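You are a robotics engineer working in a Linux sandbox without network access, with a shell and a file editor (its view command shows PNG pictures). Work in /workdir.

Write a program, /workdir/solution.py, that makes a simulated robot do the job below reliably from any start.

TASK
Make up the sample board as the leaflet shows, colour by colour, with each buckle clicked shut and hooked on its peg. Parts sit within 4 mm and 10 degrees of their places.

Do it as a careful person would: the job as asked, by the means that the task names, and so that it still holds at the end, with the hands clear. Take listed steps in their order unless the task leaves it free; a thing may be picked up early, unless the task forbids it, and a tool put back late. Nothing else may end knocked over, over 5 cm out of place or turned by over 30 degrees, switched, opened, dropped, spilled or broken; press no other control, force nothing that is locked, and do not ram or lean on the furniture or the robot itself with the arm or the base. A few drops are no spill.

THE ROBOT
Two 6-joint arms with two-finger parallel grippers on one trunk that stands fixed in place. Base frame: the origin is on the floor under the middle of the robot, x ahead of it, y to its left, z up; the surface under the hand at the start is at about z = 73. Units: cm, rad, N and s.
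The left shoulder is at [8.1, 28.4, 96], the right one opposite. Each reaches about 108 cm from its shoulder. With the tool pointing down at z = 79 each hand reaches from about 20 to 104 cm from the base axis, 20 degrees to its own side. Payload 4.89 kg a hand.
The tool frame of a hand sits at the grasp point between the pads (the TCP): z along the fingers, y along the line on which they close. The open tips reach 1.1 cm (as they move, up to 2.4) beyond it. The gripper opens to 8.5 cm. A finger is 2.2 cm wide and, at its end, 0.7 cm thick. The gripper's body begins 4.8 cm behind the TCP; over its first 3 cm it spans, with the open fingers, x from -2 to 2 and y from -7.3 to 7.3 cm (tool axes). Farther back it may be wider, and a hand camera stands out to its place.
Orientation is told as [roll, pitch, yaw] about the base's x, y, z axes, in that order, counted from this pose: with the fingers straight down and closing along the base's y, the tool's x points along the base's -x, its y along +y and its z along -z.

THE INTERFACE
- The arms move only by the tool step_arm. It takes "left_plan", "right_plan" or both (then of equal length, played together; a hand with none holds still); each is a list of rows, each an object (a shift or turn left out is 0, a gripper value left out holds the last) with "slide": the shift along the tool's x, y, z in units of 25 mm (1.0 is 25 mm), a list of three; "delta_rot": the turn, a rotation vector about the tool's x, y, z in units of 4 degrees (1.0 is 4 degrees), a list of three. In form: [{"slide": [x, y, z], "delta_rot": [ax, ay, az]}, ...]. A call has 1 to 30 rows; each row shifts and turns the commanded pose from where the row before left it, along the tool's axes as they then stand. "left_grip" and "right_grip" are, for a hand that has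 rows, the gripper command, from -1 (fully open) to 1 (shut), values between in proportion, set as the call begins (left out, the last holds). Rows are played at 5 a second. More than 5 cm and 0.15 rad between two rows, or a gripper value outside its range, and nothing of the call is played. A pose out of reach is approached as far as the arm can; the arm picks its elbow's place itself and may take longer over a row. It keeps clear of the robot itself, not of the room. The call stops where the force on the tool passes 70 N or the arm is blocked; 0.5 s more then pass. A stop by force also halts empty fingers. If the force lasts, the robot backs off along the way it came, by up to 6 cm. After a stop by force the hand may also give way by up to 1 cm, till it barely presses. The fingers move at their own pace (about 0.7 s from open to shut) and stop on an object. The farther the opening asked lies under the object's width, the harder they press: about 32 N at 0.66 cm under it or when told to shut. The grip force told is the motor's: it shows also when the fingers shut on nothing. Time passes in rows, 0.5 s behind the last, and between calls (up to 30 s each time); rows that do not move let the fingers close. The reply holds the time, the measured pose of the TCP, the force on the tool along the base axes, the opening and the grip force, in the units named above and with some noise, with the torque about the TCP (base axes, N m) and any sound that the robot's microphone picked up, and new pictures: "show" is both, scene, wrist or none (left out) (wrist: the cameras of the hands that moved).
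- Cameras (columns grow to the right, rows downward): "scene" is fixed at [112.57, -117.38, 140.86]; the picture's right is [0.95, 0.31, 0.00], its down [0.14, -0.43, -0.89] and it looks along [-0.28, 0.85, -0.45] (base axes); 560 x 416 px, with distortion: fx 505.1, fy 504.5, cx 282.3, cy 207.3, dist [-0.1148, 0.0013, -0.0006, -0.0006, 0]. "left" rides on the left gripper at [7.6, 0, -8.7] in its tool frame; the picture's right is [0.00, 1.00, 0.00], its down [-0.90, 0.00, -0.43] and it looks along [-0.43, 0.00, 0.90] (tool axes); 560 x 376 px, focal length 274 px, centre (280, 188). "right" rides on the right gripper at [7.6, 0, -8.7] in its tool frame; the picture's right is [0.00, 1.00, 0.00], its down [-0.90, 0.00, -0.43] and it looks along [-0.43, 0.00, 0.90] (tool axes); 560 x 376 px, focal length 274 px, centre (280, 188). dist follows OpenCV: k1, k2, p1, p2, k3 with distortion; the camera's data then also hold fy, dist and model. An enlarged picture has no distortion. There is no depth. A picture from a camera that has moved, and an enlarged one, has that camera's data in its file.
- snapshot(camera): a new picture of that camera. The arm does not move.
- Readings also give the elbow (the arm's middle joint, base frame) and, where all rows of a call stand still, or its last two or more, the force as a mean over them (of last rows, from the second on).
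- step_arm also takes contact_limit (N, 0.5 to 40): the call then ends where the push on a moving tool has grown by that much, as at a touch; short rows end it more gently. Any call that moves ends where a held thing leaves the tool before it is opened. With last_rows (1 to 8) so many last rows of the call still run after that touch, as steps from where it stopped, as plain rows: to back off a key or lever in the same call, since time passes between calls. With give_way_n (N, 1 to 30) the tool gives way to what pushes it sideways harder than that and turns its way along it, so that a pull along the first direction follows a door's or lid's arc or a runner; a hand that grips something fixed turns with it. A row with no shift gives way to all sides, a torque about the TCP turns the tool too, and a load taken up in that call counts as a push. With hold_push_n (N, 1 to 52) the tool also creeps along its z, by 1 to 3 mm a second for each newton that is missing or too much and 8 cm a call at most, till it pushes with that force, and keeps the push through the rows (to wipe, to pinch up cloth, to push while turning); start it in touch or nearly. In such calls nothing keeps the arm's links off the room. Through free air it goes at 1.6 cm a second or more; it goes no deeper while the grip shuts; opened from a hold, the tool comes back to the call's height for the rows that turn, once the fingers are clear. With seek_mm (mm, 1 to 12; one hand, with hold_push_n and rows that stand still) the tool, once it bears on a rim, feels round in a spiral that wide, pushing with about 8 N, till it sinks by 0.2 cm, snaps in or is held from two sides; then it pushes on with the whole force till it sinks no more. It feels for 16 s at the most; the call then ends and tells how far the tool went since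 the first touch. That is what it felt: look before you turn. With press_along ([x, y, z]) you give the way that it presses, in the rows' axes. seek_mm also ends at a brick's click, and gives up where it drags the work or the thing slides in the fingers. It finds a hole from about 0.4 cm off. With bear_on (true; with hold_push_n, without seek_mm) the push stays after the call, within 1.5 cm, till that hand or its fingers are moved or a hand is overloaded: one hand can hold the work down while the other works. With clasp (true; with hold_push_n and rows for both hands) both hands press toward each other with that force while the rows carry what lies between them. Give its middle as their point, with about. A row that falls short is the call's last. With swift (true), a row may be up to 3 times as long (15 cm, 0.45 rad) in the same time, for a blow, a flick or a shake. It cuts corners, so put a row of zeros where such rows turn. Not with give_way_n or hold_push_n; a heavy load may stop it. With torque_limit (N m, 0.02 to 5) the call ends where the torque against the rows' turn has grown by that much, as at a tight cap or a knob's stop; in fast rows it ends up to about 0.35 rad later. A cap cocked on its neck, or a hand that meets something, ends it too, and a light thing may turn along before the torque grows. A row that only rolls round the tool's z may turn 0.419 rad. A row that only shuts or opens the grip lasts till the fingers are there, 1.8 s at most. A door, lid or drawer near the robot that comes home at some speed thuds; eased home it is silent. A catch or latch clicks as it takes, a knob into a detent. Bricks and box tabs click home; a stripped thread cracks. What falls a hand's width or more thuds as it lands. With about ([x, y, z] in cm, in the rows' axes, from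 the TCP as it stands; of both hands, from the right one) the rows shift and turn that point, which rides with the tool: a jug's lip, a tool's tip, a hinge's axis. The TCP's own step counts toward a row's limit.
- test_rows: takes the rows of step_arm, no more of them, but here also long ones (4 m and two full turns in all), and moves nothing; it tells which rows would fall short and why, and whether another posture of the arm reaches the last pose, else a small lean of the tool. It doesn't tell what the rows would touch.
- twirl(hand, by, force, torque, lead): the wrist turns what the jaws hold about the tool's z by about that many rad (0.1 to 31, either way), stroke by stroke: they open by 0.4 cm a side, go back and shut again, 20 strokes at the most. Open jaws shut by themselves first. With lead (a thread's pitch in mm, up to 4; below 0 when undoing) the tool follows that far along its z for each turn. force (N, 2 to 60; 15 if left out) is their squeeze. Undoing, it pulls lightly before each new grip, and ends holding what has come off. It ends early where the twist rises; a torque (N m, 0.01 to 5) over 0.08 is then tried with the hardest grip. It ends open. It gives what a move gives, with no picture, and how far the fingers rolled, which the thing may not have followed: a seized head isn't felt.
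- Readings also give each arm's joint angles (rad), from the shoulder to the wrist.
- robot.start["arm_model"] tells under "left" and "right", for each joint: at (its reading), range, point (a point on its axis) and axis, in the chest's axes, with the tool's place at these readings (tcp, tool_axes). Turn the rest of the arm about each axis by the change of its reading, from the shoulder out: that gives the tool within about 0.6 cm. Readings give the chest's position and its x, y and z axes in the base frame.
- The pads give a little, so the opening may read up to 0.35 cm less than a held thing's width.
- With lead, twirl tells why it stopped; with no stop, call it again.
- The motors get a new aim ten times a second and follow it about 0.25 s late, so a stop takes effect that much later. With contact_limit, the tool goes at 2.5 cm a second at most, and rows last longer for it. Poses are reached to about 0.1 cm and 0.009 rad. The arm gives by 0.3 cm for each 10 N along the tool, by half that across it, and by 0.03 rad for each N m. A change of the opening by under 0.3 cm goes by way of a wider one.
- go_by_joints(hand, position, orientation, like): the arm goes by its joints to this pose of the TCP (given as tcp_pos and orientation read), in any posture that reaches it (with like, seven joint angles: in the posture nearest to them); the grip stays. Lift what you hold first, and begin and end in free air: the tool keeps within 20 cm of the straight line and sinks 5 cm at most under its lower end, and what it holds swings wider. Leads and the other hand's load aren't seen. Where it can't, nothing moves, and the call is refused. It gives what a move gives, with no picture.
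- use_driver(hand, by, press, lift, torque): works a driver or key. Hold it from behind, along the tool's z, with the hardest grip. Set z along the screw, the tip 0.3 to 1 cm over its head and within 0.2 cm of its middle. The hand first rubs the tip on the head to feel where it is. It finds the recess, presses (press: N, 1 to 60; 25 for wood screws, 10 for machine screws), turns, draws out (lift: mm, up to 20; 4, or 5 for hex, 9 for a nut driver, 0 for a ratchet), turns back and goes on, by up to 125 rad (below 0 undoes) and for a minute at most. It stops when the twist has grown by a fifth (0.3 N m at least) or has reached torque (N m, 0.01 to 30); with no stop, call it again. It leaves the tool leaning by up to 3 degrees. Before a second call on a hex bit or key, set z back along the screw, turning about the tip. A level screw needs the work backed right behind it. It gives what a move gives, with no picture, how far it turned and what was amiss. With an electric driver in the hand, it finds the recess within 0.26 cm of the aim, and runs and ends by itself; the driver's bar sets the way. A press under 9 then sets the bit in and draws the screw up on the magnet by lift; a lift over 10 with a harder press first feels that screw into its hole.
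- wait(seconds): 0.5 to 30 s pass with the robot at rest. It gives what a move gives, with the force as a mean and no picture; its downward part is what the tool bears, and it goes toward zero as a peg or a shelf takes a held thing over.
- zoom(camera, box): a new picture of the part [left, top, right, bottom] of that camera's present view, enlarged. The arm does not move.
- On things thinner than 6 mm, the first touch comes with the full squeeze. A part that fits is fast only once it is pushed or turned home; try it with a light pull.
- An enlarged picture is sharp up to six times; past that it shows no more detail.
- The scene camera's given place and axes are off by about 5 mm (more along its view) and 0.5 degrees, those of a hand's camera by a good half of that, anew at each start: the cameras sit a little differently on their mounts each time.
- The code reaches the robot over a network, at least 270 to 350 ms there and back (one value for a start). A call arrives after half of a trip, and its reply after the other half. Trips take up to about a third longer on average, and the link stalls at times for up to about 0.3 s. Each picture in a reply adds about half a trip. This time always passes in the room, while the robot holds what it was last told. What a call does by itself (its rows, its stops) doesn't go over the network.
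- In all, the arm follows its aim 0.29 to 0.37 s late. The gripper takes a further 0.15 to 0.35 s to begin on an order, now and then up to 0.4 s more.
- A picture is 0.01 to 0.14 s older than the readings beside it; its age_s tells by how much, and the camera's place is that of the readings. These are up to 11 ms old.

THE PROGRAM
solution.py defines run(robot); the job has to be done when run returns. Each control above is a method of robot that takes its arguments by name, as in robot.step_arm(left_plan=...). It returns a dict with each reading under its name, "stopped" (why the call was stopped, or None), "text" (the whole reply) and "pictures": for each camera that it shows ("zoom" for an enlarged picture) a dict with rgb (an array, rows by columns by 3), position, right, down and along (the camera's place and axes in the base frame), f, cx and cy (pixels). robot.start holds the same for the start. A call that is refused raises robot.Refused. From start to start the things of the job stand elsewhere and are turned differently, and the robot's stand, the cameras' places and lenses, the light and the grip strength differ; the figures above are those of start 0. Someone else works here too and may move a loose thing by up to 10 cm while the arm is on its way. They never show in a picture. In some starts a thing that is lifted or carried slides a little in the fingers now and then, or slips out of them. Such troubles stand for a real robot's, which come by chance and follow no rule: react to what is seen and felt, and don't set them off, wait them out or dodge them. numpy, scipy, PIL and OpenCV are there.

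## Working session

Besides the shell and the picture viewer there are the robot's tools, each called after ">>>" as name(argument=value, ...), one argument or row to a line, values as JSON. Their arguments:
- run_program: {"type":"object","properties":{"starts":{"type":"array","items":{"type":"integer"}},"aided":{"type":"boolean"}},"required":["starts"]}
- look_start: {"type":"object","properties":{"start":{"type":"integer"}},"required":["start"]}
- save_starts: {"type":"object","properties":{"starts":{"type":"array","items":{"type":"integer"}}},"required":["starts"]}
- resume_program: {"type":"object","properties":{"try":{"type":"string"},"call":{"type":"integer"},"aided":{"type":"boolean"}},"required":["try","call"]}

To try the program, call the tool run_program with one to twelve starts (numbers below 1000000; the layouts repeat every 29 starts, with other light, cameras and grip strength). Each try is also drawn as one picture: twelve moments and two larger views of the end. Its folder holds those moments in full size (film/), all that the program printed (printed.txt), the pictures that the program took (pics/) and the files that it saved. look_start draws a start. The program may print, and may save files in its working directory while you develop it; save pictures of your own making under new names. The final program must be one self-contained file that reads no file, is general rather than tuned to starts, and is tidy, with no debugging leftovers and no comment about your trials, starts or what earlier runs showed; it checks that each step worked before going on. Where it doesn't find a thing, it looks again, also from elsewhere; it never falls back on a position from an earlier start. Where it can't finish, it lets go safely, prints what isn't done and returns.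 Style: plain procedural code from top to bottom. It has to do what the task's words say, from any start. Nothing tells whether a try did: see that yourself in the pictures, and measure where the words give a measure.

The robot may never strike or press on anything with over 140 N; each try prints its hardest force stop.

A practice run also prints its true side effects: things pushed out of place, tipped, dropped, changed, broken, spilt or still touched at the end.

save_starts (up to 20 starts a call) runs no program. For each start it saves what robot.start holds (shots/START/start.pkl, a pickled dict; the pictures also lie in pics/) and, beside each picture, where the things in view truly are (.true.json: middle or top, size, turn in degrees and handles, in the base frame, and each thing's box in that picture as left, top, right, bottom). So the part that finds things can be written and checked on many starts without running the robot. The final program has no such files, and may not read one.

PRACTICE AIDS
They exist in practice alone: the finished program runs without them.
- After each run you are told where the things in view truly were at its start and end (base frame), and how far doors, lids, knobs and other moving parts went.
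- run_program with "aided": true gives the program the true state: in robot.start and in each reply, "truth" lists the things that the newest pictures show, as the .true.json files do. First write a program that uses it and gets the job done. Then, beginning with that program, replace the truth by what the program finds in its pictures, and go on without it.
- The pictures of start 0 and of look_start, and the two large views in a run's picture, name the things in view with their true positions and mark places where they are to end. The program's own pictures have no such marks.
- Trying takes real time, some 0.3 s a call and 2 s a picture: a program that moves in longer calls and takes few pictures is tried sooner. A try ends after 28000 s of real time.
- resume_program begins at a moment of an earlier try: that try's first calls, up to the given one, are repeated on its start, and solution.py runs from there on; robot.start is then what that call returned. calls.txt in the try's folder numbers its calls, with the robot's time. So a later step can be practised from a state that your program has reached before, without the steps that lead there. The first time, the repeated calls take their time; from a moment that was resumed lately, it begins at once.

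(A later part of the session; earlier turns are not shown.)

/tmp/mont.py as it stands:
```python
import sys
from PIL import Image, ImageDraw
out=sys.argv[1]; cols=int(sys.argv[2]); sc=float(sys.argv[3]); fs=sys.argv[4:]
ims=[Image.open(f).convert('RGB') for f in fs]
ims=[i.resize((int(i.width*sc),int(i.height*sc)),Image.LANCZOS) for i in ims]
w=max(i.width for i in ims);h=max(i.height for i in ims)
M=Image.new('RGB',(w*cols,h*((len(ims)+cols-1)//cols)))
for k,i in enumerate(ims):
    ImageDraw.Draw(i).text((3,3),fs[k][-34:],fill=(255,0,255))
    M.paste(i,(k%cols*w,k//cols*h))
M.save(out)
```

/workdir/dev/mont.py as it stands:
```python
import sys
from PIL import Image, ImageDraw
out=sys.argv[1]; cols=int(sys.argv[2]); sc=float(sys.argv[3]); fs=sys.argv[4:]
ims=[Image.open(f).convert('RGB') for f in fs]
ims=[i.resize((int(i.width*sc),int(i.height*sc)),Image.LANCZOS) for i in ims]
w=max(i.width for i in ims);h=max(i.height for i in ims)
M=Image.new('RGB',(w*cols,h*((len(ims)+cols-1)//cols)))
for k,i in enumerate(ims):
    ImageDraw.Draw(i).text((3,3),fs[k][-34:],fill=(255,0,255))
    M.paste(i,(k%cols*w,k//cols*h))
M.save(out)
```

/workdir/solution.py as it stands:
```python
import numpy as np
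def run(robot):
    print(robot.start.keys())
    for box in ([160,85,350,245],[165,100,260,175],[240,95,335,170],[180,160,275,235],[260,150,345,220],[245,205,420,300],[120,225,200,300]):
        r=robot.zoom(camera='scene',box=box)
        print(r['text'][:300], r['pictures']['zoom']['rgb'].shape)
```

View /tmp/a.png

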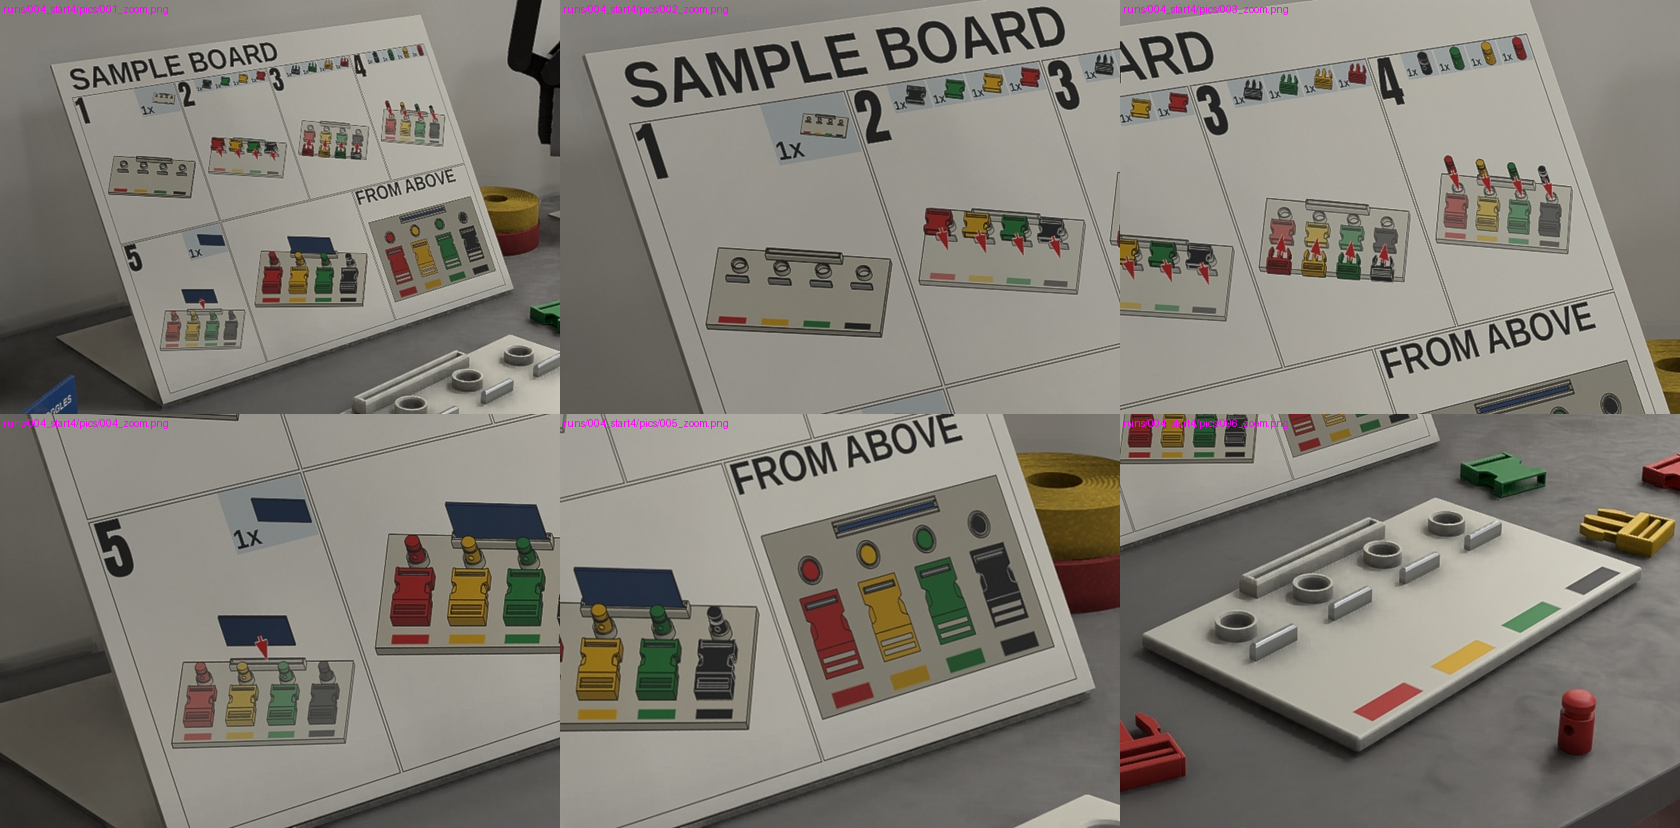

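```bash
cd /workdir; cat > dev/truth.py <<'E'
import json,glob,pickle,numpy as np
def truth(s):
    T={}
    for f in glob.glob(f'/workdir/shots/{s}/pics/*.true.json'):
        for t in json.load(open(f))['things']: T[t['name']]=t
    return T
def start(s): return pickle.load(open(f'/workdir/shots/{s}/start.pkl','rb'))
E
python3 - <<'E'
import sys; sys.path.insert(0,'dev')
from truth import *
np.set_printoptions(precision=1,suppress=True,linewidth=200)
import matplotlib
E
python3 - <<'E'
import sys; sys.path.insert(0,'/workdir/dev')
from truth import *
np.set_printoptions(precision=1,suppress=True,linewidth=200)
cols=['red','yellow','green','black']
for s in range(29):
    T=truth(s); d=start(s)
    b=np.array(T['sample board']['centre'][:2])
    def dist(p): 
        p=np.array(p[:2]); return '%3.0f/%3.0f'%(np.linalg.norm(p-[6,42]),np.linalg.norm(p-[6,-42]))
    print('%2d'%s,'B',dist(b),'|S',*[dist(T[c+' buckle socket']['centre']) for c in cols],'|C',*[dist(T[c+' buckle clip']['centre']) for c in cols],'|T',*[dist(T[c+' cord toggle']['centre']) for c in cols],'|',dist(T['blue sign']['centre']), d['chest position'][2], T['sample board']['foot_top_z'])
E
```

```text
 0 B  92/ 89 |S 124/100  68/ 78 120/103  62/ 85 |C  77/ 70 105/ 82  65/ 66 114/ 92 |T  99/ 78  96/ 73  54/ 77 117/ 89 |  71/ 98 96.0 [73.0, 75.4]
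 1 B  91/ 78 |S 122/100  73/ 83 114/ 99  54/ 61 |C  69/ 67 113/ 85  67/ 56 106/ 71 |T 114/ 94  99/ 68  76/ 57  92/ 91 |  64/ 86 96.01 [73.0, 75.4]
 2 B  90/ 76 |S 124/ 94  69/ 80 114/ 93  58/ 76 |C  66/ 67 112/ 84  66/ 54 112/ 75 |T  76/ 58 119/ 80  99/ 63  58/ 59 |  72/ 89 95.99 [73.0, 75.4]
 3 B  69/114 |S 101/139  48/109  92/135  32/ 97 |C  48/102  90/126  46/ 86  93/118 |T  66/ 98  46/ 95  35/ 80  43/101 |  40/108 96.0 [73.0, 75.4]
 4 B  96/ 82 |S 129/103  79/ 86 120/103  65/ 74 |C  73/ 71 117/ 92  70/ 59 121/ 87 |T  92/ 65 116/ 84  65/ 80 110/ 75 |  69/ 87 96.0 [73.0, 75.4]
 5 B  98/ 80 |S 129/ 95  77/ 74 121/101  64/ 75 |C  79/ 57 118/ 89  69/ 60 123/ 85 |T 116/ 79  95/ 90 111/ 78  89/ 58 |  67/ 88 95.99 [73.0, 75.4]
 6 B  69/111 |S  99/134  47/103  94/135  33/ 92 |C  44/ 94  91/122  43/ 83  94/116 |T  87/108  71/122  52/ 84  75/100 |  35/102 96.0 [73.0, 75.4]
 7 B  93/ 78 |S 121/ 88  68/ 77 118/ 94  56/ 70 |C  70/ 68 112/ 85  69/ 57 106/ 72 |T  81/ 60 114/ 80  91/ 66  77/ 83 |  64/ 87 96.0 [73.0, 75.4]
 8 B  94/ 85 |S 127/103  74/ 86 119/104  61/ 75 |C  72/ 76 117/ 95  77/ 65 119/ 89 |T  68/ 62  89/ 70  94/ 69  98/ 97 |  68/ 88 96.0 [73.0, 75.4]
 9 B  97/ 87 |S 131/104  74/ 84 124/102  71/ 73 |C  80/ 66 118/ 92  66/ 64 105/ 78 |T 118/ 83 118/105  92/ 71  74/ 58 |  74/ 91 96.01 [73.0, 75.4]
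10 B  96/ 89 |S 127/105  74/ 85 118/105  66/ 82 |C  83/ 71 119/ 99  71/ 69 119/ 90 |T 114/ 82 127/ 97  95/ 72 111/ 85 |  74/ 96 95.99 [73.0, 75.4]
11 B  92/ 87 |S 125/106  70/ 89 119/104  62/ 87 |C  69/ 77 113/ 93  74/ 64 117/ 89 |T 112/ 99 100/ 76  90/ 73  85/ 70 |  74/ 99 96.0 [73.0, 75.4]
12 B  96/ 82 |S 129/106  72/ 78 121/104  61/ 70 |C  73/ 71 118/ 94  68/ 61 118/ 84 |T  77/ 64 127/ 87  89/ 67 104/ 72 |  66/ 87 95.99 [73.0, 75.4]
13 B  66/115 |S 101/144  50/114  94/141  33/ 93 |C  45/103  89/130  51/ 94  95/127 |T  42/ 89  73/129  67/ 99  87/124 |  43/113 96.0 [73.0, 75.4]
14 B  99/ 88 |S 126/100  73/ 76 120/103  64/ 72 |C  81/ 67 118/ 94  71/ 66 116/ 84 |T  96/ 68 128/ 90  87/ 72  87/ 62 |  71/ 93 96.01 [73.0, 75.4]
15 B  91/ 81 |S 125/ 97  69/ 86 115/ 98  61/ 78 |C  68/ 73 114/ 92  63/ 62 112/ 83 |T 115/ 80  92/ 66  55/ 67  67/ 57 |  61/ 88 95.99 [73.0, 75.4]
16 B  90/ 81 |S 123/ 92  71/ 83 116/ 96  56/ 68 |C  75/ 60 114/ 87  66/ 65 102/ 68 |T  70/ 73 109/ 92 100/ 74  66/ 56 |  58/ 81 96.0 [73.0, 75.4]
17 B  98/ 86 |S 124/104  71/ 87 117/100  61/ 84 |C  76/ 70 114/ 93  68/ 73 114/ 85 |T  81/ 67 121/ 94  86/ 93  66/ 65 |  67/ 97 96.0 [73.0, 75.4]
18 B  91/ 87 |S 126/ 99  69/ 83 116/103  58/ 70 |C  67/ 74 115/ 96  67/ 66 117/ 88 |T  83/ 68  75/ 67 103/ 81  60/ 63 |  66/ 96 96.0 [73.0, 75.4]
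19 B  98/ 87 |S 118/ 81  94/101 121/ 90  76/ 96 |C  77/ 75 109/ 77  78/ 89 108/ 67 |T  94/ 62  94/ 70  84/ 75  77/ 69 |  91/105 95.99 [73.0, 75.4]
20 B  95/ 89 |S 124/102  73/ 89 116/102  63/ 75 |C  71/ 78 115/ 94  65/ 63 106/ 79 |T  81/ 64 112/ 83  64/ 83  96/ 74 |  69/ 97 96.0 [73.0, 75.4]
21 B  70/118 |S  99/133  50/111  94/139  35/ 93 |C  45/100  81/112  41/ 86  91/124 |T  91/116  94/133  51/ 89  50/ 95 |  42/113 96.02 [73.0, 75.4]
22 B  93/ 85 |S 125/102  76/ 88 119/106  65/ 80 |C  72/ 78 112/ 92  61/ 68 106/ 79 |T  86/ 93  90/ 72  97/ 74 112/ 96 |  65/ 94 96.0 [73.0, 75.4]
23 B  99/ 88 |S 128/ 99  77/ 73 121/100  77/ 82 |C  81/ 66 119/ 92  69/ 63 118/ 83 |T 119/104  99/ 73 104/ 77 107/ 78 |  67/ 84 96.0 [73.0, 75.4]
24 B  90/ 82 |S 127/102  76/ 93 117/ 98  72/ 84 |C  69/ 71 113/ 90  66/ 62 112/ 79 |T  76/ 58  81/ 62  98/ 74  77/ 64 |  66/ 95 96.01 [73.0, 75.4]
25 B  89/ 76 |S 124/ 95  67/ 79 115/ 99  54/ 64 |C  67/ 66 113/ 85  70/ 54 112/ 77 |T 103/ 70  84/ 87  90/ 61  71/ 74 |  67/ 89 96.0 [73.0, 75.4]
26 B  92/ 83 |S 125/ 96  70/ 83 115/ 99  56/ 72 |C  70/ 74 112/ 89  63/ 64 110/ 77 |T  91/ 69  81/ 65  52/ 59  69/ 56 |  63/ 89 96.01 [73.0, 75.4]
27 B  94/ 84 |S 122/ 91  68/ 86 119/105  59/ 85 |C  69/ 76 114/ 96  72/ 64 114/ 87 |T 106/ 77 124/ 98  81/ 63  55/ 65 |  74/101 96.02 [73.0, 75.4]
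28 B  92/ 79 |S 122/103  73/ 85 115/101  56/ 79 |C  68/ 72 113/ 92  63/ 59 115/ 80 |T 121/ 90  96/ 69  91/ 64  55/ 72 |  69/ 92 96.02 [73.0, 75.4]Traceback (most recent call last):
  File "<stdin>", line 4, in <module>
ModuleNotFoundError: No module named 'matplotlib'
```

View /workdir/runs/004_start4/film.png

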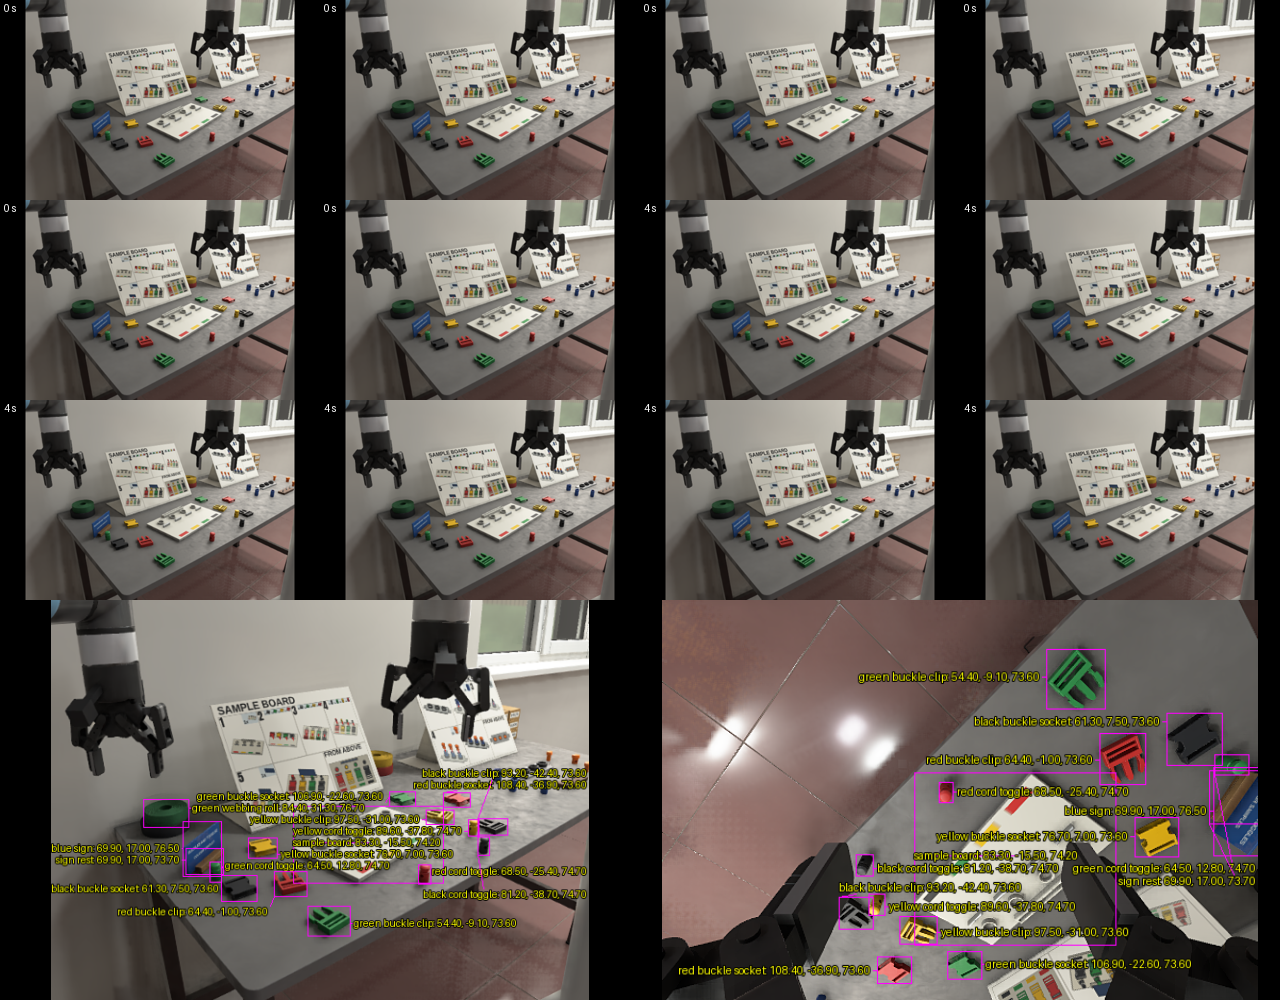

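```bash
cd /workdir; cat > dev/base.py <<'E'
import numpy as np, cv2, pickle
from scipy.spatial.transform import Rotation as Rot
np.set_printoptions(precision=3,suppress=True,linewidth=200)
DOWN=np.diag([-1.,1.,-1.])
CAM=np.array([7.6,0,-8.7])
def rot(v): return Rot.from_rotvec(v).as_matrix()
def rz(a): return rot([0,0,a])
def pose(r,h):
    return np.array(r[h+'_tcp_pos'],float), Rot.from_euler('xyz',r[h+'_orientation']).as_matrix()@DOWN
def tool(yaw,lean=0.):
    return rz(yaw)@DOWN@rot([0,lean,0])
def rows(p0,R0,p1,R1,step=4.5,turn=0.14):
    w=Rot.from_matrix(R0.T@R1).as_rotvec()
    n=int(max(1,np.ceil(np.linalg.norm(p1-p0)/step),np.ceil(np.linalg.norm(w)/turn)))
    out=[]
    for i in range(n):
        R=R0@rot(w*i/n)
        out.append({'slide':(R.T@(p1-p0)/n/2.5).tolist(),'delta_rot':(w/n/np.radians(4)).tolist()})
    return out
S={}
def goto(robot,h,p,R,step=4.5,**kw):
    p0,R0=pose(S['r'],h)
    rs=rows(p0,R0,np.array(p,float),R,step)
    for i in range(0,len(rs),30):
        S['r']=robot.step_arm(**{h+'_plan':rs[i:i+30]},**kw)
        if S['r']['stopped']: print('STOP',S['r']['stopped']); break
    q,Q=pose(S['r'],h)
    print('goto',h,np.array(p),'err',q-p,Rot.from_matrix(Q@R.T).as_rotvec(),'F',S['r'][h+'_contact_force'],'t',S['r']['clock'])
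    return S['r']
def grip(robot,h,g,n=1):
    S['r']=robot.step_arm(**{h+'_plan':[{}]*n,h+'_grip':g})
    print('grip',g,S['r'][h+'_gripper_width'],S['r'][h+'_finger_force'],S['r'][h+'_contact_force'])
def project(pic,P):
    d=np.asarray(P,float)-pic['position']; z=d@pic['along']
    return np.stack([pic['cx']+pic['f']*(d@pic['right'])/z,pic['cy']+pic['f']*(d@pic['down'])/z],-1)
def campic(r,h):
    p,R=pose(r,h)
    return dict(position=p+R@CAM,right=R@[0,1,0],down=R@[-.9023,0,-.4312],along=R@[-.4312,0,.9023],f=273.5,cx=280,cy=188)
def zoom_at(robot,h,P,rad):
    c=campic(S['r'],h); u,v=project(c,P); z=(np.array(P)-c['position'])@c['along']
    k=max(rad*c['f']/z,188/6)
    box=[u-k*560/376,v-k,u+k*560/376,v+k]
    r=robot.zoom(camera=h,box=[float(np.clip(b,0,m)) for b,m in zip(box,[560,376,560,376])])
    return r
def view(robot,h,P,dist,yaw,elev_tilt):
    """camera looks at P from dist; view direction tilted elev_tilt from vertical toward heading yaw"""
    R=tool(yaw,0)
    d=np.array([np.sin(elev_tilt)*np.cos(yaw),np.sin(elev_tilt)*np.sin(yaw),-np.cos(elev_tilt)])
    lean=elev_tilt-np.radians(12)
    R=rz(yaw)@rot([0,-lean,0])@DOWN
    return goto(robot,h,np.array(P)-d*dist-R@CAM,R)
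E
cat dev/base.py > solution.py; cat >> solution.py <<'E'
def run(robot):
    S['r']=robot.start
    T={t['name']:t for t in robot.start['truth']}
    print(T['red buckle clip'])
    d=np.radians
    for name,h in (('red buckle clip','right'),('yellow buckle socket','left')):
        t=T[name]; y=d(t['yaw']+90)
        p,R=pose(S['r'],h)
        for yaw,el in ((y,0),(y,d(50)),(y-np.pi/2,d(50))) if h=='right' else ((y-np.pi/2,0),(y-np.pi/2,d(40)),(y,d(45))):
            view(robot,h,t['centre'],22,yaw,el)
            r=zoom_at(robot,h,t['centre'],3.8)
            print(r['text'], {k:v for k,v in r['pictures']['zoom'].items() if k!='rgb'})
        goto(robot,h,p,R)
    b=T['sample board']
    r=view(robot,'right',b['centre'],28,d(b['yaw']+90),0)
    print(r['text'])
    robot.snapshot(camera='right')
    zoom_at(robot,'right',b['centre'],11)
    t=T['red cord toggle']
    view(robot,'right',t['centre'],22,0,d(55))
    zoom_at(robot,'right',t['centre'],2.5)
E
```

```text
(no output)
```

>>> run_program(
  starts=[4],
  aided=true,
)

```text
start 4: the program ran to its end; ended at 33 s after 19 calls; force stops 0; side effects: none; picture: runs/005_start4/film.png
truly, at the start (base frame, cm): sample board middle [83.3, -15.5, 74.2], turned -37.0 degrees; red buckle socket middle [108.4, -36.9, 73.6], turned -45.0 degrees; red cord toggle middle [68.5, -25.4, 74.7], turned 58.0 degrees; yellow buckle socket middle [76.7, 7.0, 73.6], turned -56.0 degrees; yellow cord toggle middle [89.6, -37.8, 74.7], turned -142.0 degrees; green buckle socket middle [106.9, -22.6, 73.6], turned -51.0 degrees; green cord toggle middle [64.5, 12.8, 74.7], turned -118.0 degrees; black buckle socket middle [61.3, 7.5, 73.6], turned -48.0 degrees; black cord toggle middle [81.2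, -38.7, 74.7], turned 98.0 degrees; blue sign middle [69.9, 17.0, 76.5], turned -12.0 degrees; red buckle clip middle [64.4, -1.0, 73.6], turned -59.0 degrees; yellow buckle clip middle [97.5, -31.0, 73.6], turned -28.0 degrees; green buckle clip middle [54.4, -9.1, 73.6], turned -39.0 degrees; black buckle clip middle [93.2, -42.4, 73.6], turned -46.0 degrees; sign rest middle [69.9, 17.0, 73.7], turned -12.0 degrees; green webbing roll middle [84.4, 31.3, 76.7], turned 45.0 degrees
truly, at the end (base frame, cm): sample board middle [83.3, -15.5, 74.2], turned -37.0 degrees; red buckle socket middle [108.4, -36.9, 73.6], turned -45.0 degrees; red cord toggle middle [68.5, -25.4, 74.7], turned 58.0 degrees; yellow buckle socket middle [76.7, 7.0, 73.6], turned -56.0 degrees; yellow cord toggle middle [89.6, -37.8, 74.7], turned -142.0 degrees; green buckle socket middle [106.9, -22.6, 73.6], turned -51.0 degrees; green cord toggle middle [64.5, 12.8, 74.7], turned -118.0 degrees; black buckle socket middle [61.3, 7.5, 73.6], turned -48.0 degrees; black cord toggle middle [81.2, -38.7, 74.7], turned 98.0 degrees; blue sign middle [69.9, 17.0, 76.5], turned -12.0 degrees; red buckle clip middle [64.4, -1.0, 73.6], turned -59.0 degrees; yellow buckle clip middle [97.5, -31.0, 73.6], turned -28.0 degrees; green buckle clip middle [54.4, -9.1, 73.6], turned -39.0 degrees; black buckle clip middle [93.2, -42.4, 73.6], turned -46.0 degrees; sign rest middle [69.9, 17.0, 73.7], turned -12.0 degrees; green webbing roll middle [84.4, 31.3, 76.7], turned 45.0 degrees
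97}
goto right [ 59.08 -23.55 103.47] err [ 0.35  0.03 -0.48] [0.    0.002 0.   ] F [-0.3, -0.3, -0.3] t 12.6
goto left [79.846  2.337 85.51 ] err [ 0.014  0.193 -0.07 ] [0.002 0.007 0.   ] F [0.2, 0.4, -1.1] t 15.2
3.87 times; it has an f, cx and cy of its own {'position': array([76.71,  7.33, 95.61]), 'right': array([ 0.829,  0.559, -0.003]), 'down': array([ 0.545, -0.807,  0.229]), 'along': array([ 0.126, -0.191, -0.974]), 'f': 1058.0, 'cx': 282.9, 'cy': 431.7, 'age_s': 0.096}
goto left [74.829  9.774 86.339] err [ 0.101 -0.144 -0.079] [ 0.    -0.006 -0.003] F [-0.4, -0.3, -0.2] t 18.0
3.83 times; it has an f, cx and cy of its own {'position': array([68.82, 18.72, 90.36]), 'right': array([0.831, 0.556, 0.003]), 'down': array([ 0.328, -0.494,  0.806]), 'along': array([ 0.449, -0.669, -0.592]), 'f': 1047.2, 'cx': 283.1, 'cy': 446.5, 'age_s': 0.087}
goto left [73.016  4.515 85.999] err [-0.076 -0.085  0.071] [-0.001 -0.001  0.004] F [0.0, 0.5, -0.4] t 22.0
3.89 times; it has an f, cx and cy of its own {'position': array([63.73, -1.73, 89.28]), 'right': array([-0.561,  0.828, -0.001]), 'down': array([0.432, 0.294, 0.853]), 'along': array([ 0.706,  0.478, -0.522]), 'f': 1064.3, 'cx': 278.6, 'cy': 442.9, 'age_s': 0.1}
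goto left [52.33 20.06 98.53] err [-0.06 -0.13  0.1 ] [-0.005 -0.002  0.002] F [0.8, -0.1, 0.1] t 25.1
goto right [ 86.685 -11.008  92.11 ] err [-0.955 -0.282  0.67 ] [ 0.001 -0.013 -0.017] F [0.0, -0.2, 0.4] t 27.9
clock: 27.9
left_tcp_pos: [52.32, 19.94, 98.61]
left_orientation: [-0.004, 0.002, 0.002]
left_contact_force: [-0.8, 0.0, -0.3]
left_torque: [0.0, 0.0, -0.03]
left_gripper_width: 8.53
left_finger_force: 0.0
left_joint angles: [0.178, 0.082, 0.0, 1.895, 1.977, 1.567, 0.18]
left_elbow: [9.2, 40.53, 138.33]
right_tcp_pos: [85.73, -11.29, 92.78]
right_orientation: [-0.01, 0.201, 0.906]
right_contact_force: [0.0, -0.2, 0.4]
right_torque: [0.01, -0.02, 0.02]
right_gripper_width: 8.53
right_finger_force: 0.1
right_joint angles: [0.248, 1.255, 0.0, 0.087, 1.19, 1.702, -0.648]
right_elbow: [44.88, -31.68, 109.28]
right hand out of reach, approached as far as the arm can: row 8 (row 8: joint 3 at its end (1 is at the shoulder); short by 0.9 cm and 0.017 rad)
right joints allow a turn about the tool's z of: [3.665, -2.269]
chest position: [0.01, -0.0, 96.0]
chest axes: [[1.0, 0.0001, -0.0001], [-0.0001, 1.0, 0.0], [0.0001, 0.0, 1.0]]
goto right [ 61.97  -25.4    86.139] err [ 0.12  -0.23   0.291] [ 0.001  0.001 -0.001] F [-0.4, 1.3, 0.4] t 32.4
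```

```bash
cd /workdir; head -c 1500 runs/005_start4/printed.txt; ls runs/005_start4/pics/*.png; python3 dev/mont.py /tmp/a.png 3 1 $(ls runs/005_start4/pics/*.png | tail -9)
```

```text
{'name': 'red buckle clip', 'centre': [64.4, -1.0, 73.6], 'size': [4.6, 1.3, 6.0], 'yaw': -59.0, 'tilt': 90, 'foot_top_z': [73.0, 74.3]}
goto right [69.222  1.897 85.51 ] err [-0.152  0.183  0.16 ] [-0.003 -0.004 -0.001] F [-0.6, 1.2, -0.3] t 2.6
3.90 times; it has an f, cx and cy of its own {'position': array([64.22, -0.92, 95.71]), 'right': array([-0.513,  0.858,  0.   ]), 'down': array([0.834, 0.499, 0.237]), 'along': array([ 0.203,  0.122, -0.972]), 'f': 1065.6, 'cx': 289.2, 'cy': 443.8, 'age_s': 0.071}
goto right [59.679 -3.837 85.565] err [ 0.221 -0.063 -0.305] [-0.001  0.006 -0.002] F [0.6, 0.8, 0.9] t 5.7
3.83 times; it has an f, cx and cy of its own {'position': array([50.18, -9.73, 87.44]), 'right': array([-0.514,  0.858,  0.004]), 'down': array([0.388, 0.229, 0.893]), 'along': array([ 0.765,  0.46 , -0.45 ]), 'f': 1046.9, 'cx': 272.5, 'cy': 430.3, 'age_s': 0.082}
goto right [61.563  3.721 85.565] err [-0.603 -2.271  0.095] [ 0.003 -0.005  0.45 ] F [1.0, 0.4, 0.0] t 9.1
3.66 times; it has an f, cx and cy of its own {'position': array([51.51,  7.62, 87.83]), 'right': array([0.548, 0.836, 0.006]), 'down': array([ 0.37 , -0.249,  0.895]), 'along': array([ 0.75 , -0.488, -0.446]), 'f': 1002.3, 'cx': 291.5, 'cy': 475.7, 'age_s': 0.097}
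goto right [ 59.08 -23.55 103.47] err [ 0.35  0.03 -0.48] [0.    0.002 0.   ] F [-0.3, -0.3, -0.3] t 12.6
goto left [79.846  2.337 85.51 ] err [ 0.014  0.193 -0.07 ] [0.002 0.007 0.   ] F [0.2, 0.4, -1.1] t 15.2
3.87 times; it has an f, cxruns/005_start4/pics/000_left.png
runs/005_start4/pics/000_right.png
runs/005_start4/pics/000_scene.png
runs/005_start4/pics/002_zoom.png
runs/005_start4/pics/005_zoom.png
runs/005_start4/pics/007_zoom.png
runs/005_start4/pics/011_zoom.png
runs/005_start4/pics/014_zoom.png
runs/005_start4/pics/016_zoom.png
runs/005_start4/pics/020_right.png
runs/005_start4/pics/021_zoom.png
runs/005_start4/pics/024_zoom.png
```

View /tmp/a.png

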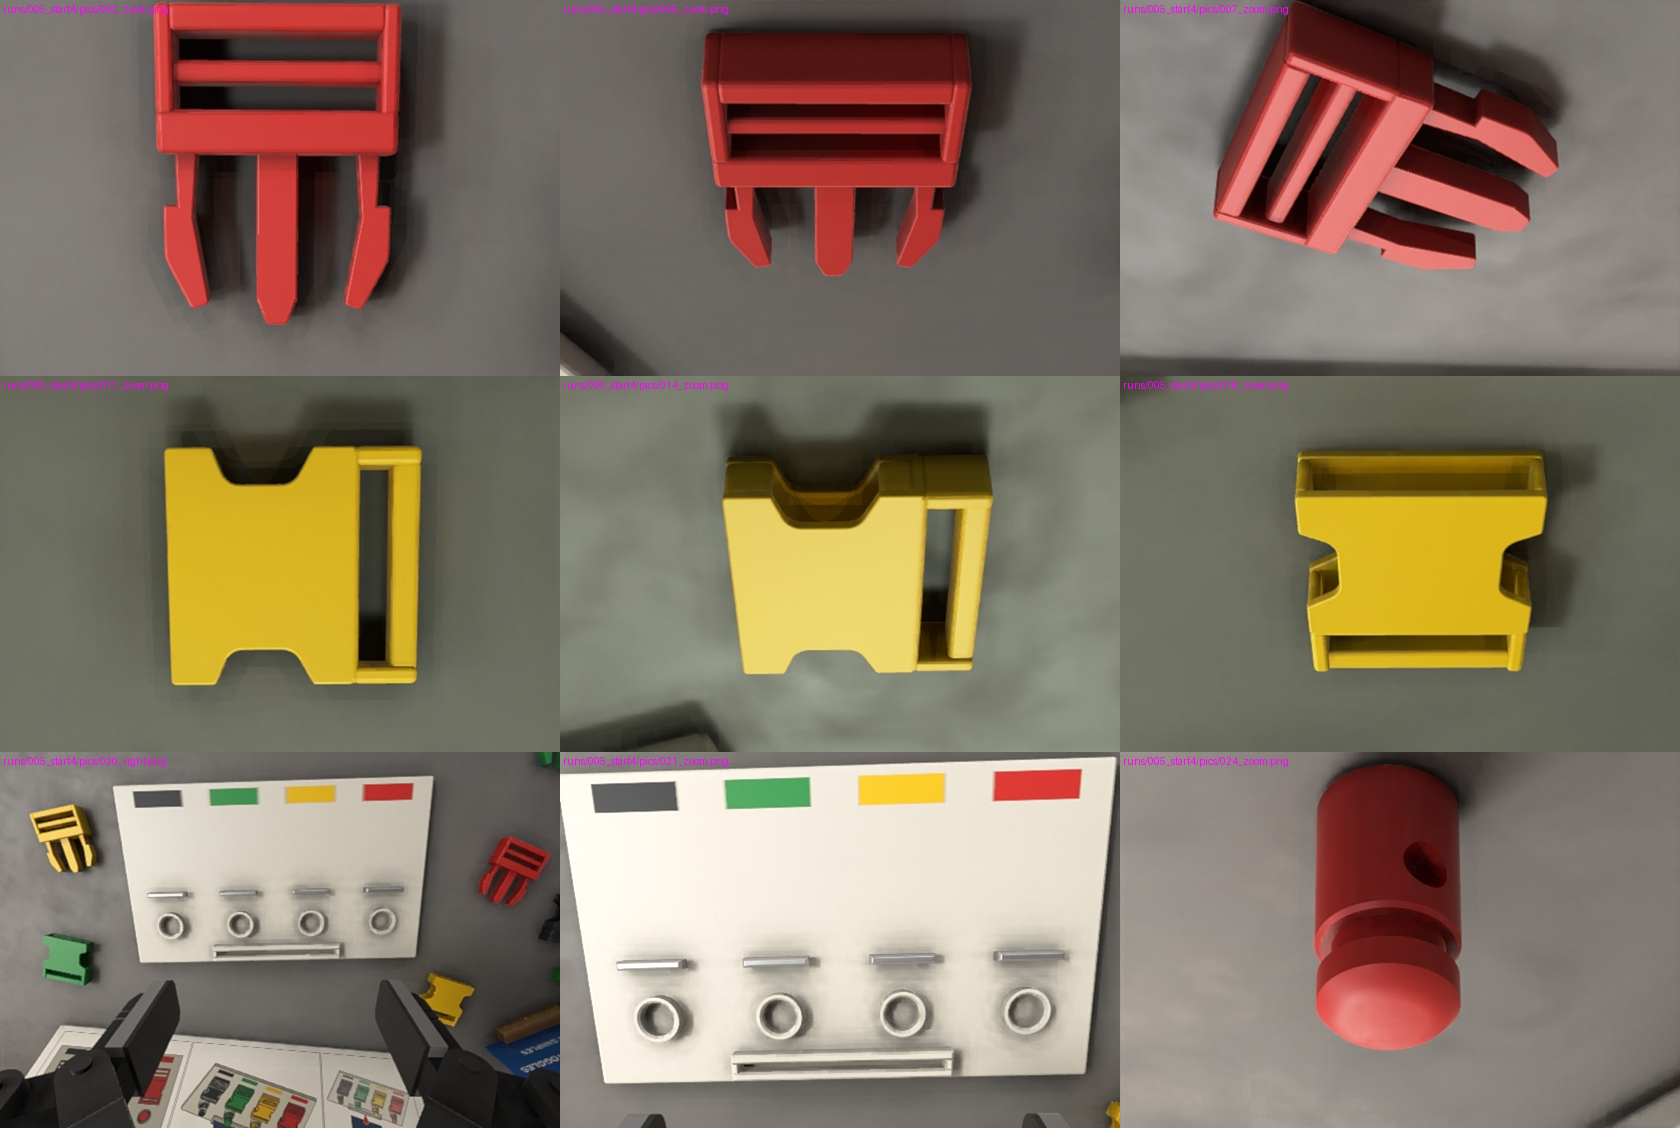

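```bash
cd /workdir; cat dev/base.py > solution.py; cat >> solution.py <<'E'
def extra(r):
    return [l for l in r['text'].split('\n') if not l.startswith(('left_','right_','chest','clock'))]
def run(robot):
    S['r']=robot.start
    T={t['name']:t for t in robot.start['truth']}
    d=np.radians
    b=T['sample board']; B=np.array(b['centre']); by=d(b['yaw']+90)
    h='right'
    out=[]
    goto(robot,'left',[45,45,105],tool(0))
    for dist,yaw,el in ((30,by,d(25)),(28,by-d(60),d(30)),(28,by-d(120),d(15)),(28,by+d(50),d(25)),(26,by,d(55)),(25,by+d(20),d(5))):
        r=view(robot,h,B,dist,yaw,el); print(extra(r))
        for k in range(2):
            r=S['r']=robot.step_arm(right_plan=[{}]*2); print('  ',pose(r,h)[0],r['right_orientation'],r['right_joint angles'])
        r2=zoom_at(robot,h,B,11)
        out.append((r,r2['pictures']['zoom']))
        for du in (-7,7):
            r2=zoom_at(robot,h,B+rz(by)@[4,du,0],5.5)
            out.append((r,r2['pictures']['zoom']))
    pickle.dump(out,open('board.pkl','wb'))
    # fingertip length
    P=np.array([66,-16,79.]); R=tool(by)
    goto(robot,h,P+[0,0,10],R)
    for g in (-1,-0.5,-0.2,0.3,0.6,0.9):
        goto(robot,h,[62,-16,77.],R)
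        grip(robot,h,g)
        r=S['r']=robot.step_arm(right_plan=[{'slide':[0,0,0.05]}]*28,contact_limit=3)
        print('touch',r['stopped'],r['right_tcp_pos'],r['right_contact_force'],r['clock'],extra(r))
        r=S['r']=robot.step_arm(right_plan=[{}]*3); print('  ',pose(r,h)[0],r['right_contact_force'])
        r=S['r']=robot.step_arm(right_plan=[{'slide':[0,0,-0.4]}]+[{}]*3); print('  up1',pose(r,h)[0],r['right_contact_force'])
    # board loose?
    P=B+rz(by)@[-11,0,0]
    goto(robot,h,[P[0],P[1],80],R); goto(robot,h,[P[0],P[1],75.65],R)
    r=S['r']=robot.step_arm(right_plan=[{'slide':[-0.06,0,0]}]*16,contact_limit=20)
    print('push',r['stopped'],np.array(r['right_tcp_pos'])-P,r['right_contact_force'],r['clock'],extra(r))
    goto(robot,h,[P[0],P[1],90],R)
E
```

```text
(no output)
```

>>> run_program(
  starts=[1],
  aided=true,
)

```text
start 1: the program ran to its end; ended at 125 s after 72 calls; force stops 0; side effects: none; picture: runs/006_start1/film.png
truly, at the start (base frame, cm): sample board middle [78.3, -13.7, 74.2], turned -34.0 degrees; red buckle socket middle [105.1, -29.1, 73.6], turned -38.0 degrees; red cord toggle middle [98.4, -24.3, 74.7], turned 66.0 degrees; yellow buckle socket middle [71.2, 10.0, 73.6], turned -85.0 degrees; yellow cord toggle middle [73.1, -31.1, 74.7], turned 142.0 degrees; green buckle socket middle [102.2, -19.1, 73.6], turned -43.0 degrees; green cord toggle middle [56.7, -15.1, 74.7], turned 28.0 degrees; black buckle socket middle [45.1, 4.3, 73.6], turned -66.0 degrees; black cord toggle middle [87.1, -1.8, 74.7], turned -143.0 degrees; blue sign middle [65.9, 20.1, 76.5], turned 13.0 degrees; red buckle clip middle [59.5, -1.2, 73.6], turned -46.0 degrees; yellow buckle clip middle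 [90.2, -32.8, 73.6], turned -35.0 degrees; green buckle clip middle [50.5, -7.8, 73.6], turned -33.0 degrees; black buckle clip middle [76.7, -36.5, 73.6], turned -52.0 degrees; sign rest middle [65.9, 20.1, 73.7], turned 13.0 degrees; green webbing roll middle [77.3, 31.3, 76.7], turned 45.0 degrees
truly, at the end (base frame, cm): sample board middle [78.9, -12.8, 74.2], turned -34.0 degrees; red buckle socket middle [105.1, -29.1, 73.6], turned -38.0 degrees; red cord toggle middle [98.4, -24.3, 74.7], turned 66.0 degrees; yellow buckle socket middle [71.2, 10.0, 73.6], turned -85.0 degrees; yellow cord toggle middle [73.1, -31.1, 74.7], turned 142.0 degrees; green buckle socket middle [102.2, -19.1, 73.6], turned -43.0 degrees; green cord toggle middle [56.7, -15.1, 74.7], turned 28.0 degrees; black buckle socket middle [45.1, 4.3, 73.6], turned -66.0 degrees; black cord toggle middle [87.1, -1.8, 74.7], turned -143.0 degrees; blue sign middle [65.9, 20.1, 76.5], turned 13.0 degrees; red buckle clip middle [59.5, -1.2, 73.6], turned -46.0 degrees; yellow buckle clip middle [90.2, -32.8, 73.6], turned -35.0 degrees; green buckle clip middle [50.5, -7.8, 73.6], turned -33.0 degrees; black buckle clip middle [76.7, -36.5, 73.6], turned -52.0 degrees; sample board leaflet middle [98.1, 4.7, 86.3], turned -45.0 degrees; green webbing roll middle [77.3, 31.3, 76.7], turned 45.0 degrees
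0.9, 0.3]
goto right [ 62. -16.  77.] err [-0.05 -0.09  0.03] [ 0.003 -0.004  0.004] F [-0.1, -0.6, 0.0] t 85.9
grip 0.3 3.03 0.0 [-0.9, 0.0, 0.1]
touch stopped in row 17 (right hand): the force on the tool changed by as much as was asked; the commanded pose now lies on the row's line, as far along as the tool got [62.08, -16.0, 75.35] [1.9, -0.3, 0.8] 91.7 ["right joints allow a turn about the tool's z of: [3.665, -2.269]", "stopped in row 17 (right hand): the force on the tool changed by as much as was asked; the commanded pose now lies on the row's line, as far along as the tool got"]
   [ 62.11 -16.06  75.36] [-0.2, -0.1, 0.4]
  up1 [ 62.07 -16.1   76.41] [0.2, -0.3, -0.2]
goto right [ 62. -16.  77.] err [0.08 0.1  0.02] [-0.006 -0.005  0.004] F [0.3, -0.5, 0.9] t 96.5
grip 0.6 1.73 0.1 [-0.1, 0.5, 0.0]
touch stopped in row 15 (right hand): the force on the tool changed by as much as was asked; the commanded pose now lies on the row's line, as far along as the tool got [61.88, -15.86, 75.42] [0.6, -0.1, 0.5] 102.2 ["right joints allow a turn about the tool's z of: [3.665, -2.269]", "stopped in row 15 (right hand): the force on the tool changed by as much as was asked; the commanded pose now lies on the row's line, as far along as the tool got"]
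   [ 61.89 -15.86  75.42] [0.3, 0.1, 0.0]
  up1 [ 61.79 -15.93  76.39] [-0.6, -0.2, -0.2]
goto right [ 62. -16.  77.] err [ 0.03 -0.05 -0.06] [0.002 0.007 0.004] F [0.2, 0.5, -0.5] t 106.9
grip 0.9 0.5 0.0 [-0.3, -0.1, 0.3]
touch stopped in row 16 (right hand): the force on the tool changed by as much as was asked; the commanded pose now lies on the row's line, as far along as the tool got [62.23, -15.92, 75.42] [0.4, -0.2, -0.2] 112.4 ["right joints allow a turn about the tool's z of: [3.665, -2.269]", "stopped in row 16 (right hand): the force on the tool changed by as much as was asked; the commanded pose now lies on the row's line, as far along as the tool got"]
   [ 62.24 -15.92  75.42] [-0.5, -0.5, -0.1]
  up1 [ 62.1  -15.95  76.38] [-0.5, -0.2, -0.2]
goto right [ 72.149 -22.819  80.   ] err [-0.059  0.089  0.11 ] [ 0.004 -0.001 -0.003] F [0.2, -0.3, -0.1] t 117.5
goto right [ 72.149 -22.819  75.65 ] err [-0.159 -0.071  0.03 ] [-0.006 -0.002 -0.003] F [0.4, -0.8, 1.1] t 118.7
push None [1.371 1.679 1.52 ] [-2.4, -2.5, 0.2] 123.0 ["right joints allow a turn about the tool's z of: [3.84, -2.094]"]
goto right [ 72.149 -22.819  90.   ] err [-0.119  0.129  0.04 ] [0.003 0.001 0.006] F [-0.1, -0.2, 0.1] t 124.8
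```

```bash
cd /workdir; cut -c1-210 runs/006_start1/printed.txt | head -48; ls runs/006_start1; python3 dev/mont.py /tmp/a.png 6 0.55 $(ls runs/006_start1/pics/*zoom.png)
```

```text
goto left [ 45  45 105] err [ 0.42 -0.16 -0.21] [-0.004 -0.004 -0.   ] F [1.6, 0.8, -0.1] t 2.1
goto right [ 76.446 -16.449  94.622] err [-0.156  0.139  0.008] [-0.003 -0.001  0.005] F [0.0, 0.3, -0.9] t 4.7
["right joints allow a turn about the tool's z of: [3.84, -2.094]"]
   [ 76.28 -16.36  94.65] [-0.002, -0.227, 0.981] [0.113, 0.574, 0.0, 1.389, 2.114, 1.4, -0.853]
   [ 76.28 -16.36  94.65] [-0.002, -0.227, 0.981] [0.113, 0.574, 0.0, 1.389, 2.114, 1.4, -0.853]
goto right [ 74.226 -13.415  92.523] err [ 0.074 -0.225 -0.043] [ 0.003 -0.002 -0.001] F [-0.2, 0.1, 0.5] t 11.9
["right joints allow a turn about the tool's z of: [2.618, -3.316]"]
   [ 74.32 -13.66  92.45] [0.003, -0.316, -0.07] [0.241, 0.557, 0.0, 1.538, 2.396, 1.663, 0.297]
   [ 74.32 -13.67  92.45] [0.004, -0.314, -0.07] [0.241, 0.557, 0.0, 1.538, 2.396, 1.663, 0.297]
goto right [ 78.65  -14.417  92.956] err [0.    0.147 0.034] [-0.006  0.    -0.007] F [0.3, -0.5, -0.2] t 19.1
["right joints allow a turn about the tool's z of: [1.571, -4.363]"]
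   [ 78.65 -14.28  93.03] [-0.004, -0.058, -1.122] [0.209, 0.744, 0.0, 1.091, 1.843, 1.627, 1.332]
   [ 78.65 -14.28  93.03] [-0.004, -0.058, -1.122] [0.209, 0.744, 0.0, 1.091, 1.843, 1.627, 1.332]
goto right [ 78.981 -16.075  92.809] err [ 0.129 -0.005  0.001] [ 0.004  0.003 -0.003] F [1.0, -0.3, 0.1] t 29.1
["right joints allow a turn about the tool's z of: [4.712, -1.222]"]
   [ 79.12 -16.06  92.75] [0.003, -0.232, 1.845] [0.096, 0.738, 0.0, 1.108, 1.801, 1.342, -1.756]
   [ 79.12 -16.06  92.75] [0.003, -0.232, 1.845] [0.096, 0.738, 0.0, 1.108, 1.801, 1.342, -1.756]
goto right [ 72.816 -21.83   87.933] err [ 0.004  0.1   -0.223] [-0.005 -0.005  0.002] F [0.2, -0.1, 0.0] t 36.3
["right joints allow a turn about the tool's z of: [4.014, -2.094]"]
   [ 72.84 -21.73  87.71] [-0.007, -0.749, 0.988] [-0.119, 0.56, 0.0, 1.901, 2.862, 0.922, -0.967]
   [ 72.84 -21.73  87.71] [-0.007, -0.749, 0.988] [-0.119, 0.56, 0.0, 1.901, 2.862, 0.922, -0.967]
goto right [79.341 -9.524 89.544] err [-0.021 -0.236  0.216] [ 0.    -0.     0.001] F [-0.2, 0.1, -0.7] t 43.2
["right joints allow a turn about the tool's z of: [4.014, -1.92]"]
   [79.4  -9.76 89.79] [0.0, 0.12, 1.325] [0.278, 0.878, 0.0, 0.918, 1.735, 1.676, -1.044]
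   [79.41 -9.76 89.79] [0.0, 0.12, 1.325] [0.278, 0.878, 0.0, 0.918, 1.735, 1.676, -1.044]
goto right [ 66. -16.  89.] err [-0.16 -0.1   0.16] [-0.002 -0.002 -0.003] F [-0.1, 0.1, 0.0] t 49.8
goto right [ 62. -16.  77.] err [-0.16  0.13 -0.21] [0.006 0.006 0.006] F [0.8, -0.3, -0.3] t 51.4
grip -1 8.54 0.1 [-0.6, -0.7, -0.4]
touch stopped in row 27 (right hand): the force on the tool changed by as much as was asked; the commanded pose now lies on the row's line, as far along as the tool got [62.03, -15.8, 74.1] [0.1, 0.6, 0.5] 58.9
   [ 62.05 -15.89  74.11] [-0.6, 0.0, 0.6]
  up1 [ 61.97 -15.9   75.12] [-0.3, 0.6, 0.3]
goto right [ 62. -16.  77.] err [-0.03 -0.02  0.08] [-0.006 -0.005 -0.005] F [-0.7, 0.7, 0.0] t 63.5
grip -0.5 6.42 0.2 [0.3, 0.1, 0.5]
touch stopped in row 21 (right hand): the force on the tool changed by as much as was asked; the commanded pose now lies on the row's line, as far along as the tool got [62.11, -15.94, 74.81] [-0.9, -0.3, 0.9] 
   [ 62.1  -15.94  74.81] [-0.3, -0.3, 0.7]
  up1 [ 61.99 -15.95  75.71] [-0.5, 0.8, 0.0]
goto right [ 62. -16.  77.] err [ 0.   -0.04  0.06] [0.003 0.004 0.004] F [-0.1, 0.3, -0.3] t 75.0
grip -0.2 5.14 0.1 [0.4, 0.8, -0.5]
touch stopped in row 19 (right hand): the force on the tool changed by as much as was asked; the commanded pose now lies on the row's line, as far along as the tool got [62.06, -15.95, 75.1] [0.0, 0.0, -0.3] 81
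   [ 62.07 -15.95  75.1 ] [-0.1, 0.9, -0.4]
  up1 [ 62.07 -15.95  76.11] [0.1, 0.9, 0.3]
goto right [ 62. -16.  77.] err [-0.05 -0.09  0.03] [ 0.003 -0.004  0.004] F [-0.1, -0.6, 0.0] t 85.9
grip 0.3 3.03 0.0 [-0.9, 0.0, 0.1]
touch stopped in row 17 (right hand): the force on the tool changed by as much as was asked; the commanded pose now lies on the row's line, as far along as the tool got [62.08, -16.0, 75.35] [1.9, -0.3, 0.8] 91
   [ 62.11 -16.06  75.36] [-0.2, -0.1, 0.4]
  up1 [ 62.07 -16.1   76.41] [0.2, -0.3, -0.2]
goto right [ 62. -16.  77.] err [0.08 0.1  0.02] [-0.006 -0.005  0.004] F [0.3, -0.5, 0.9] t 96.5
grip 0.6 1.73 0.1 [-0.1, 0.5, 0.0]
board.pkl
calls.txt
film
film.png
pics
printed.txt
solution.py
```

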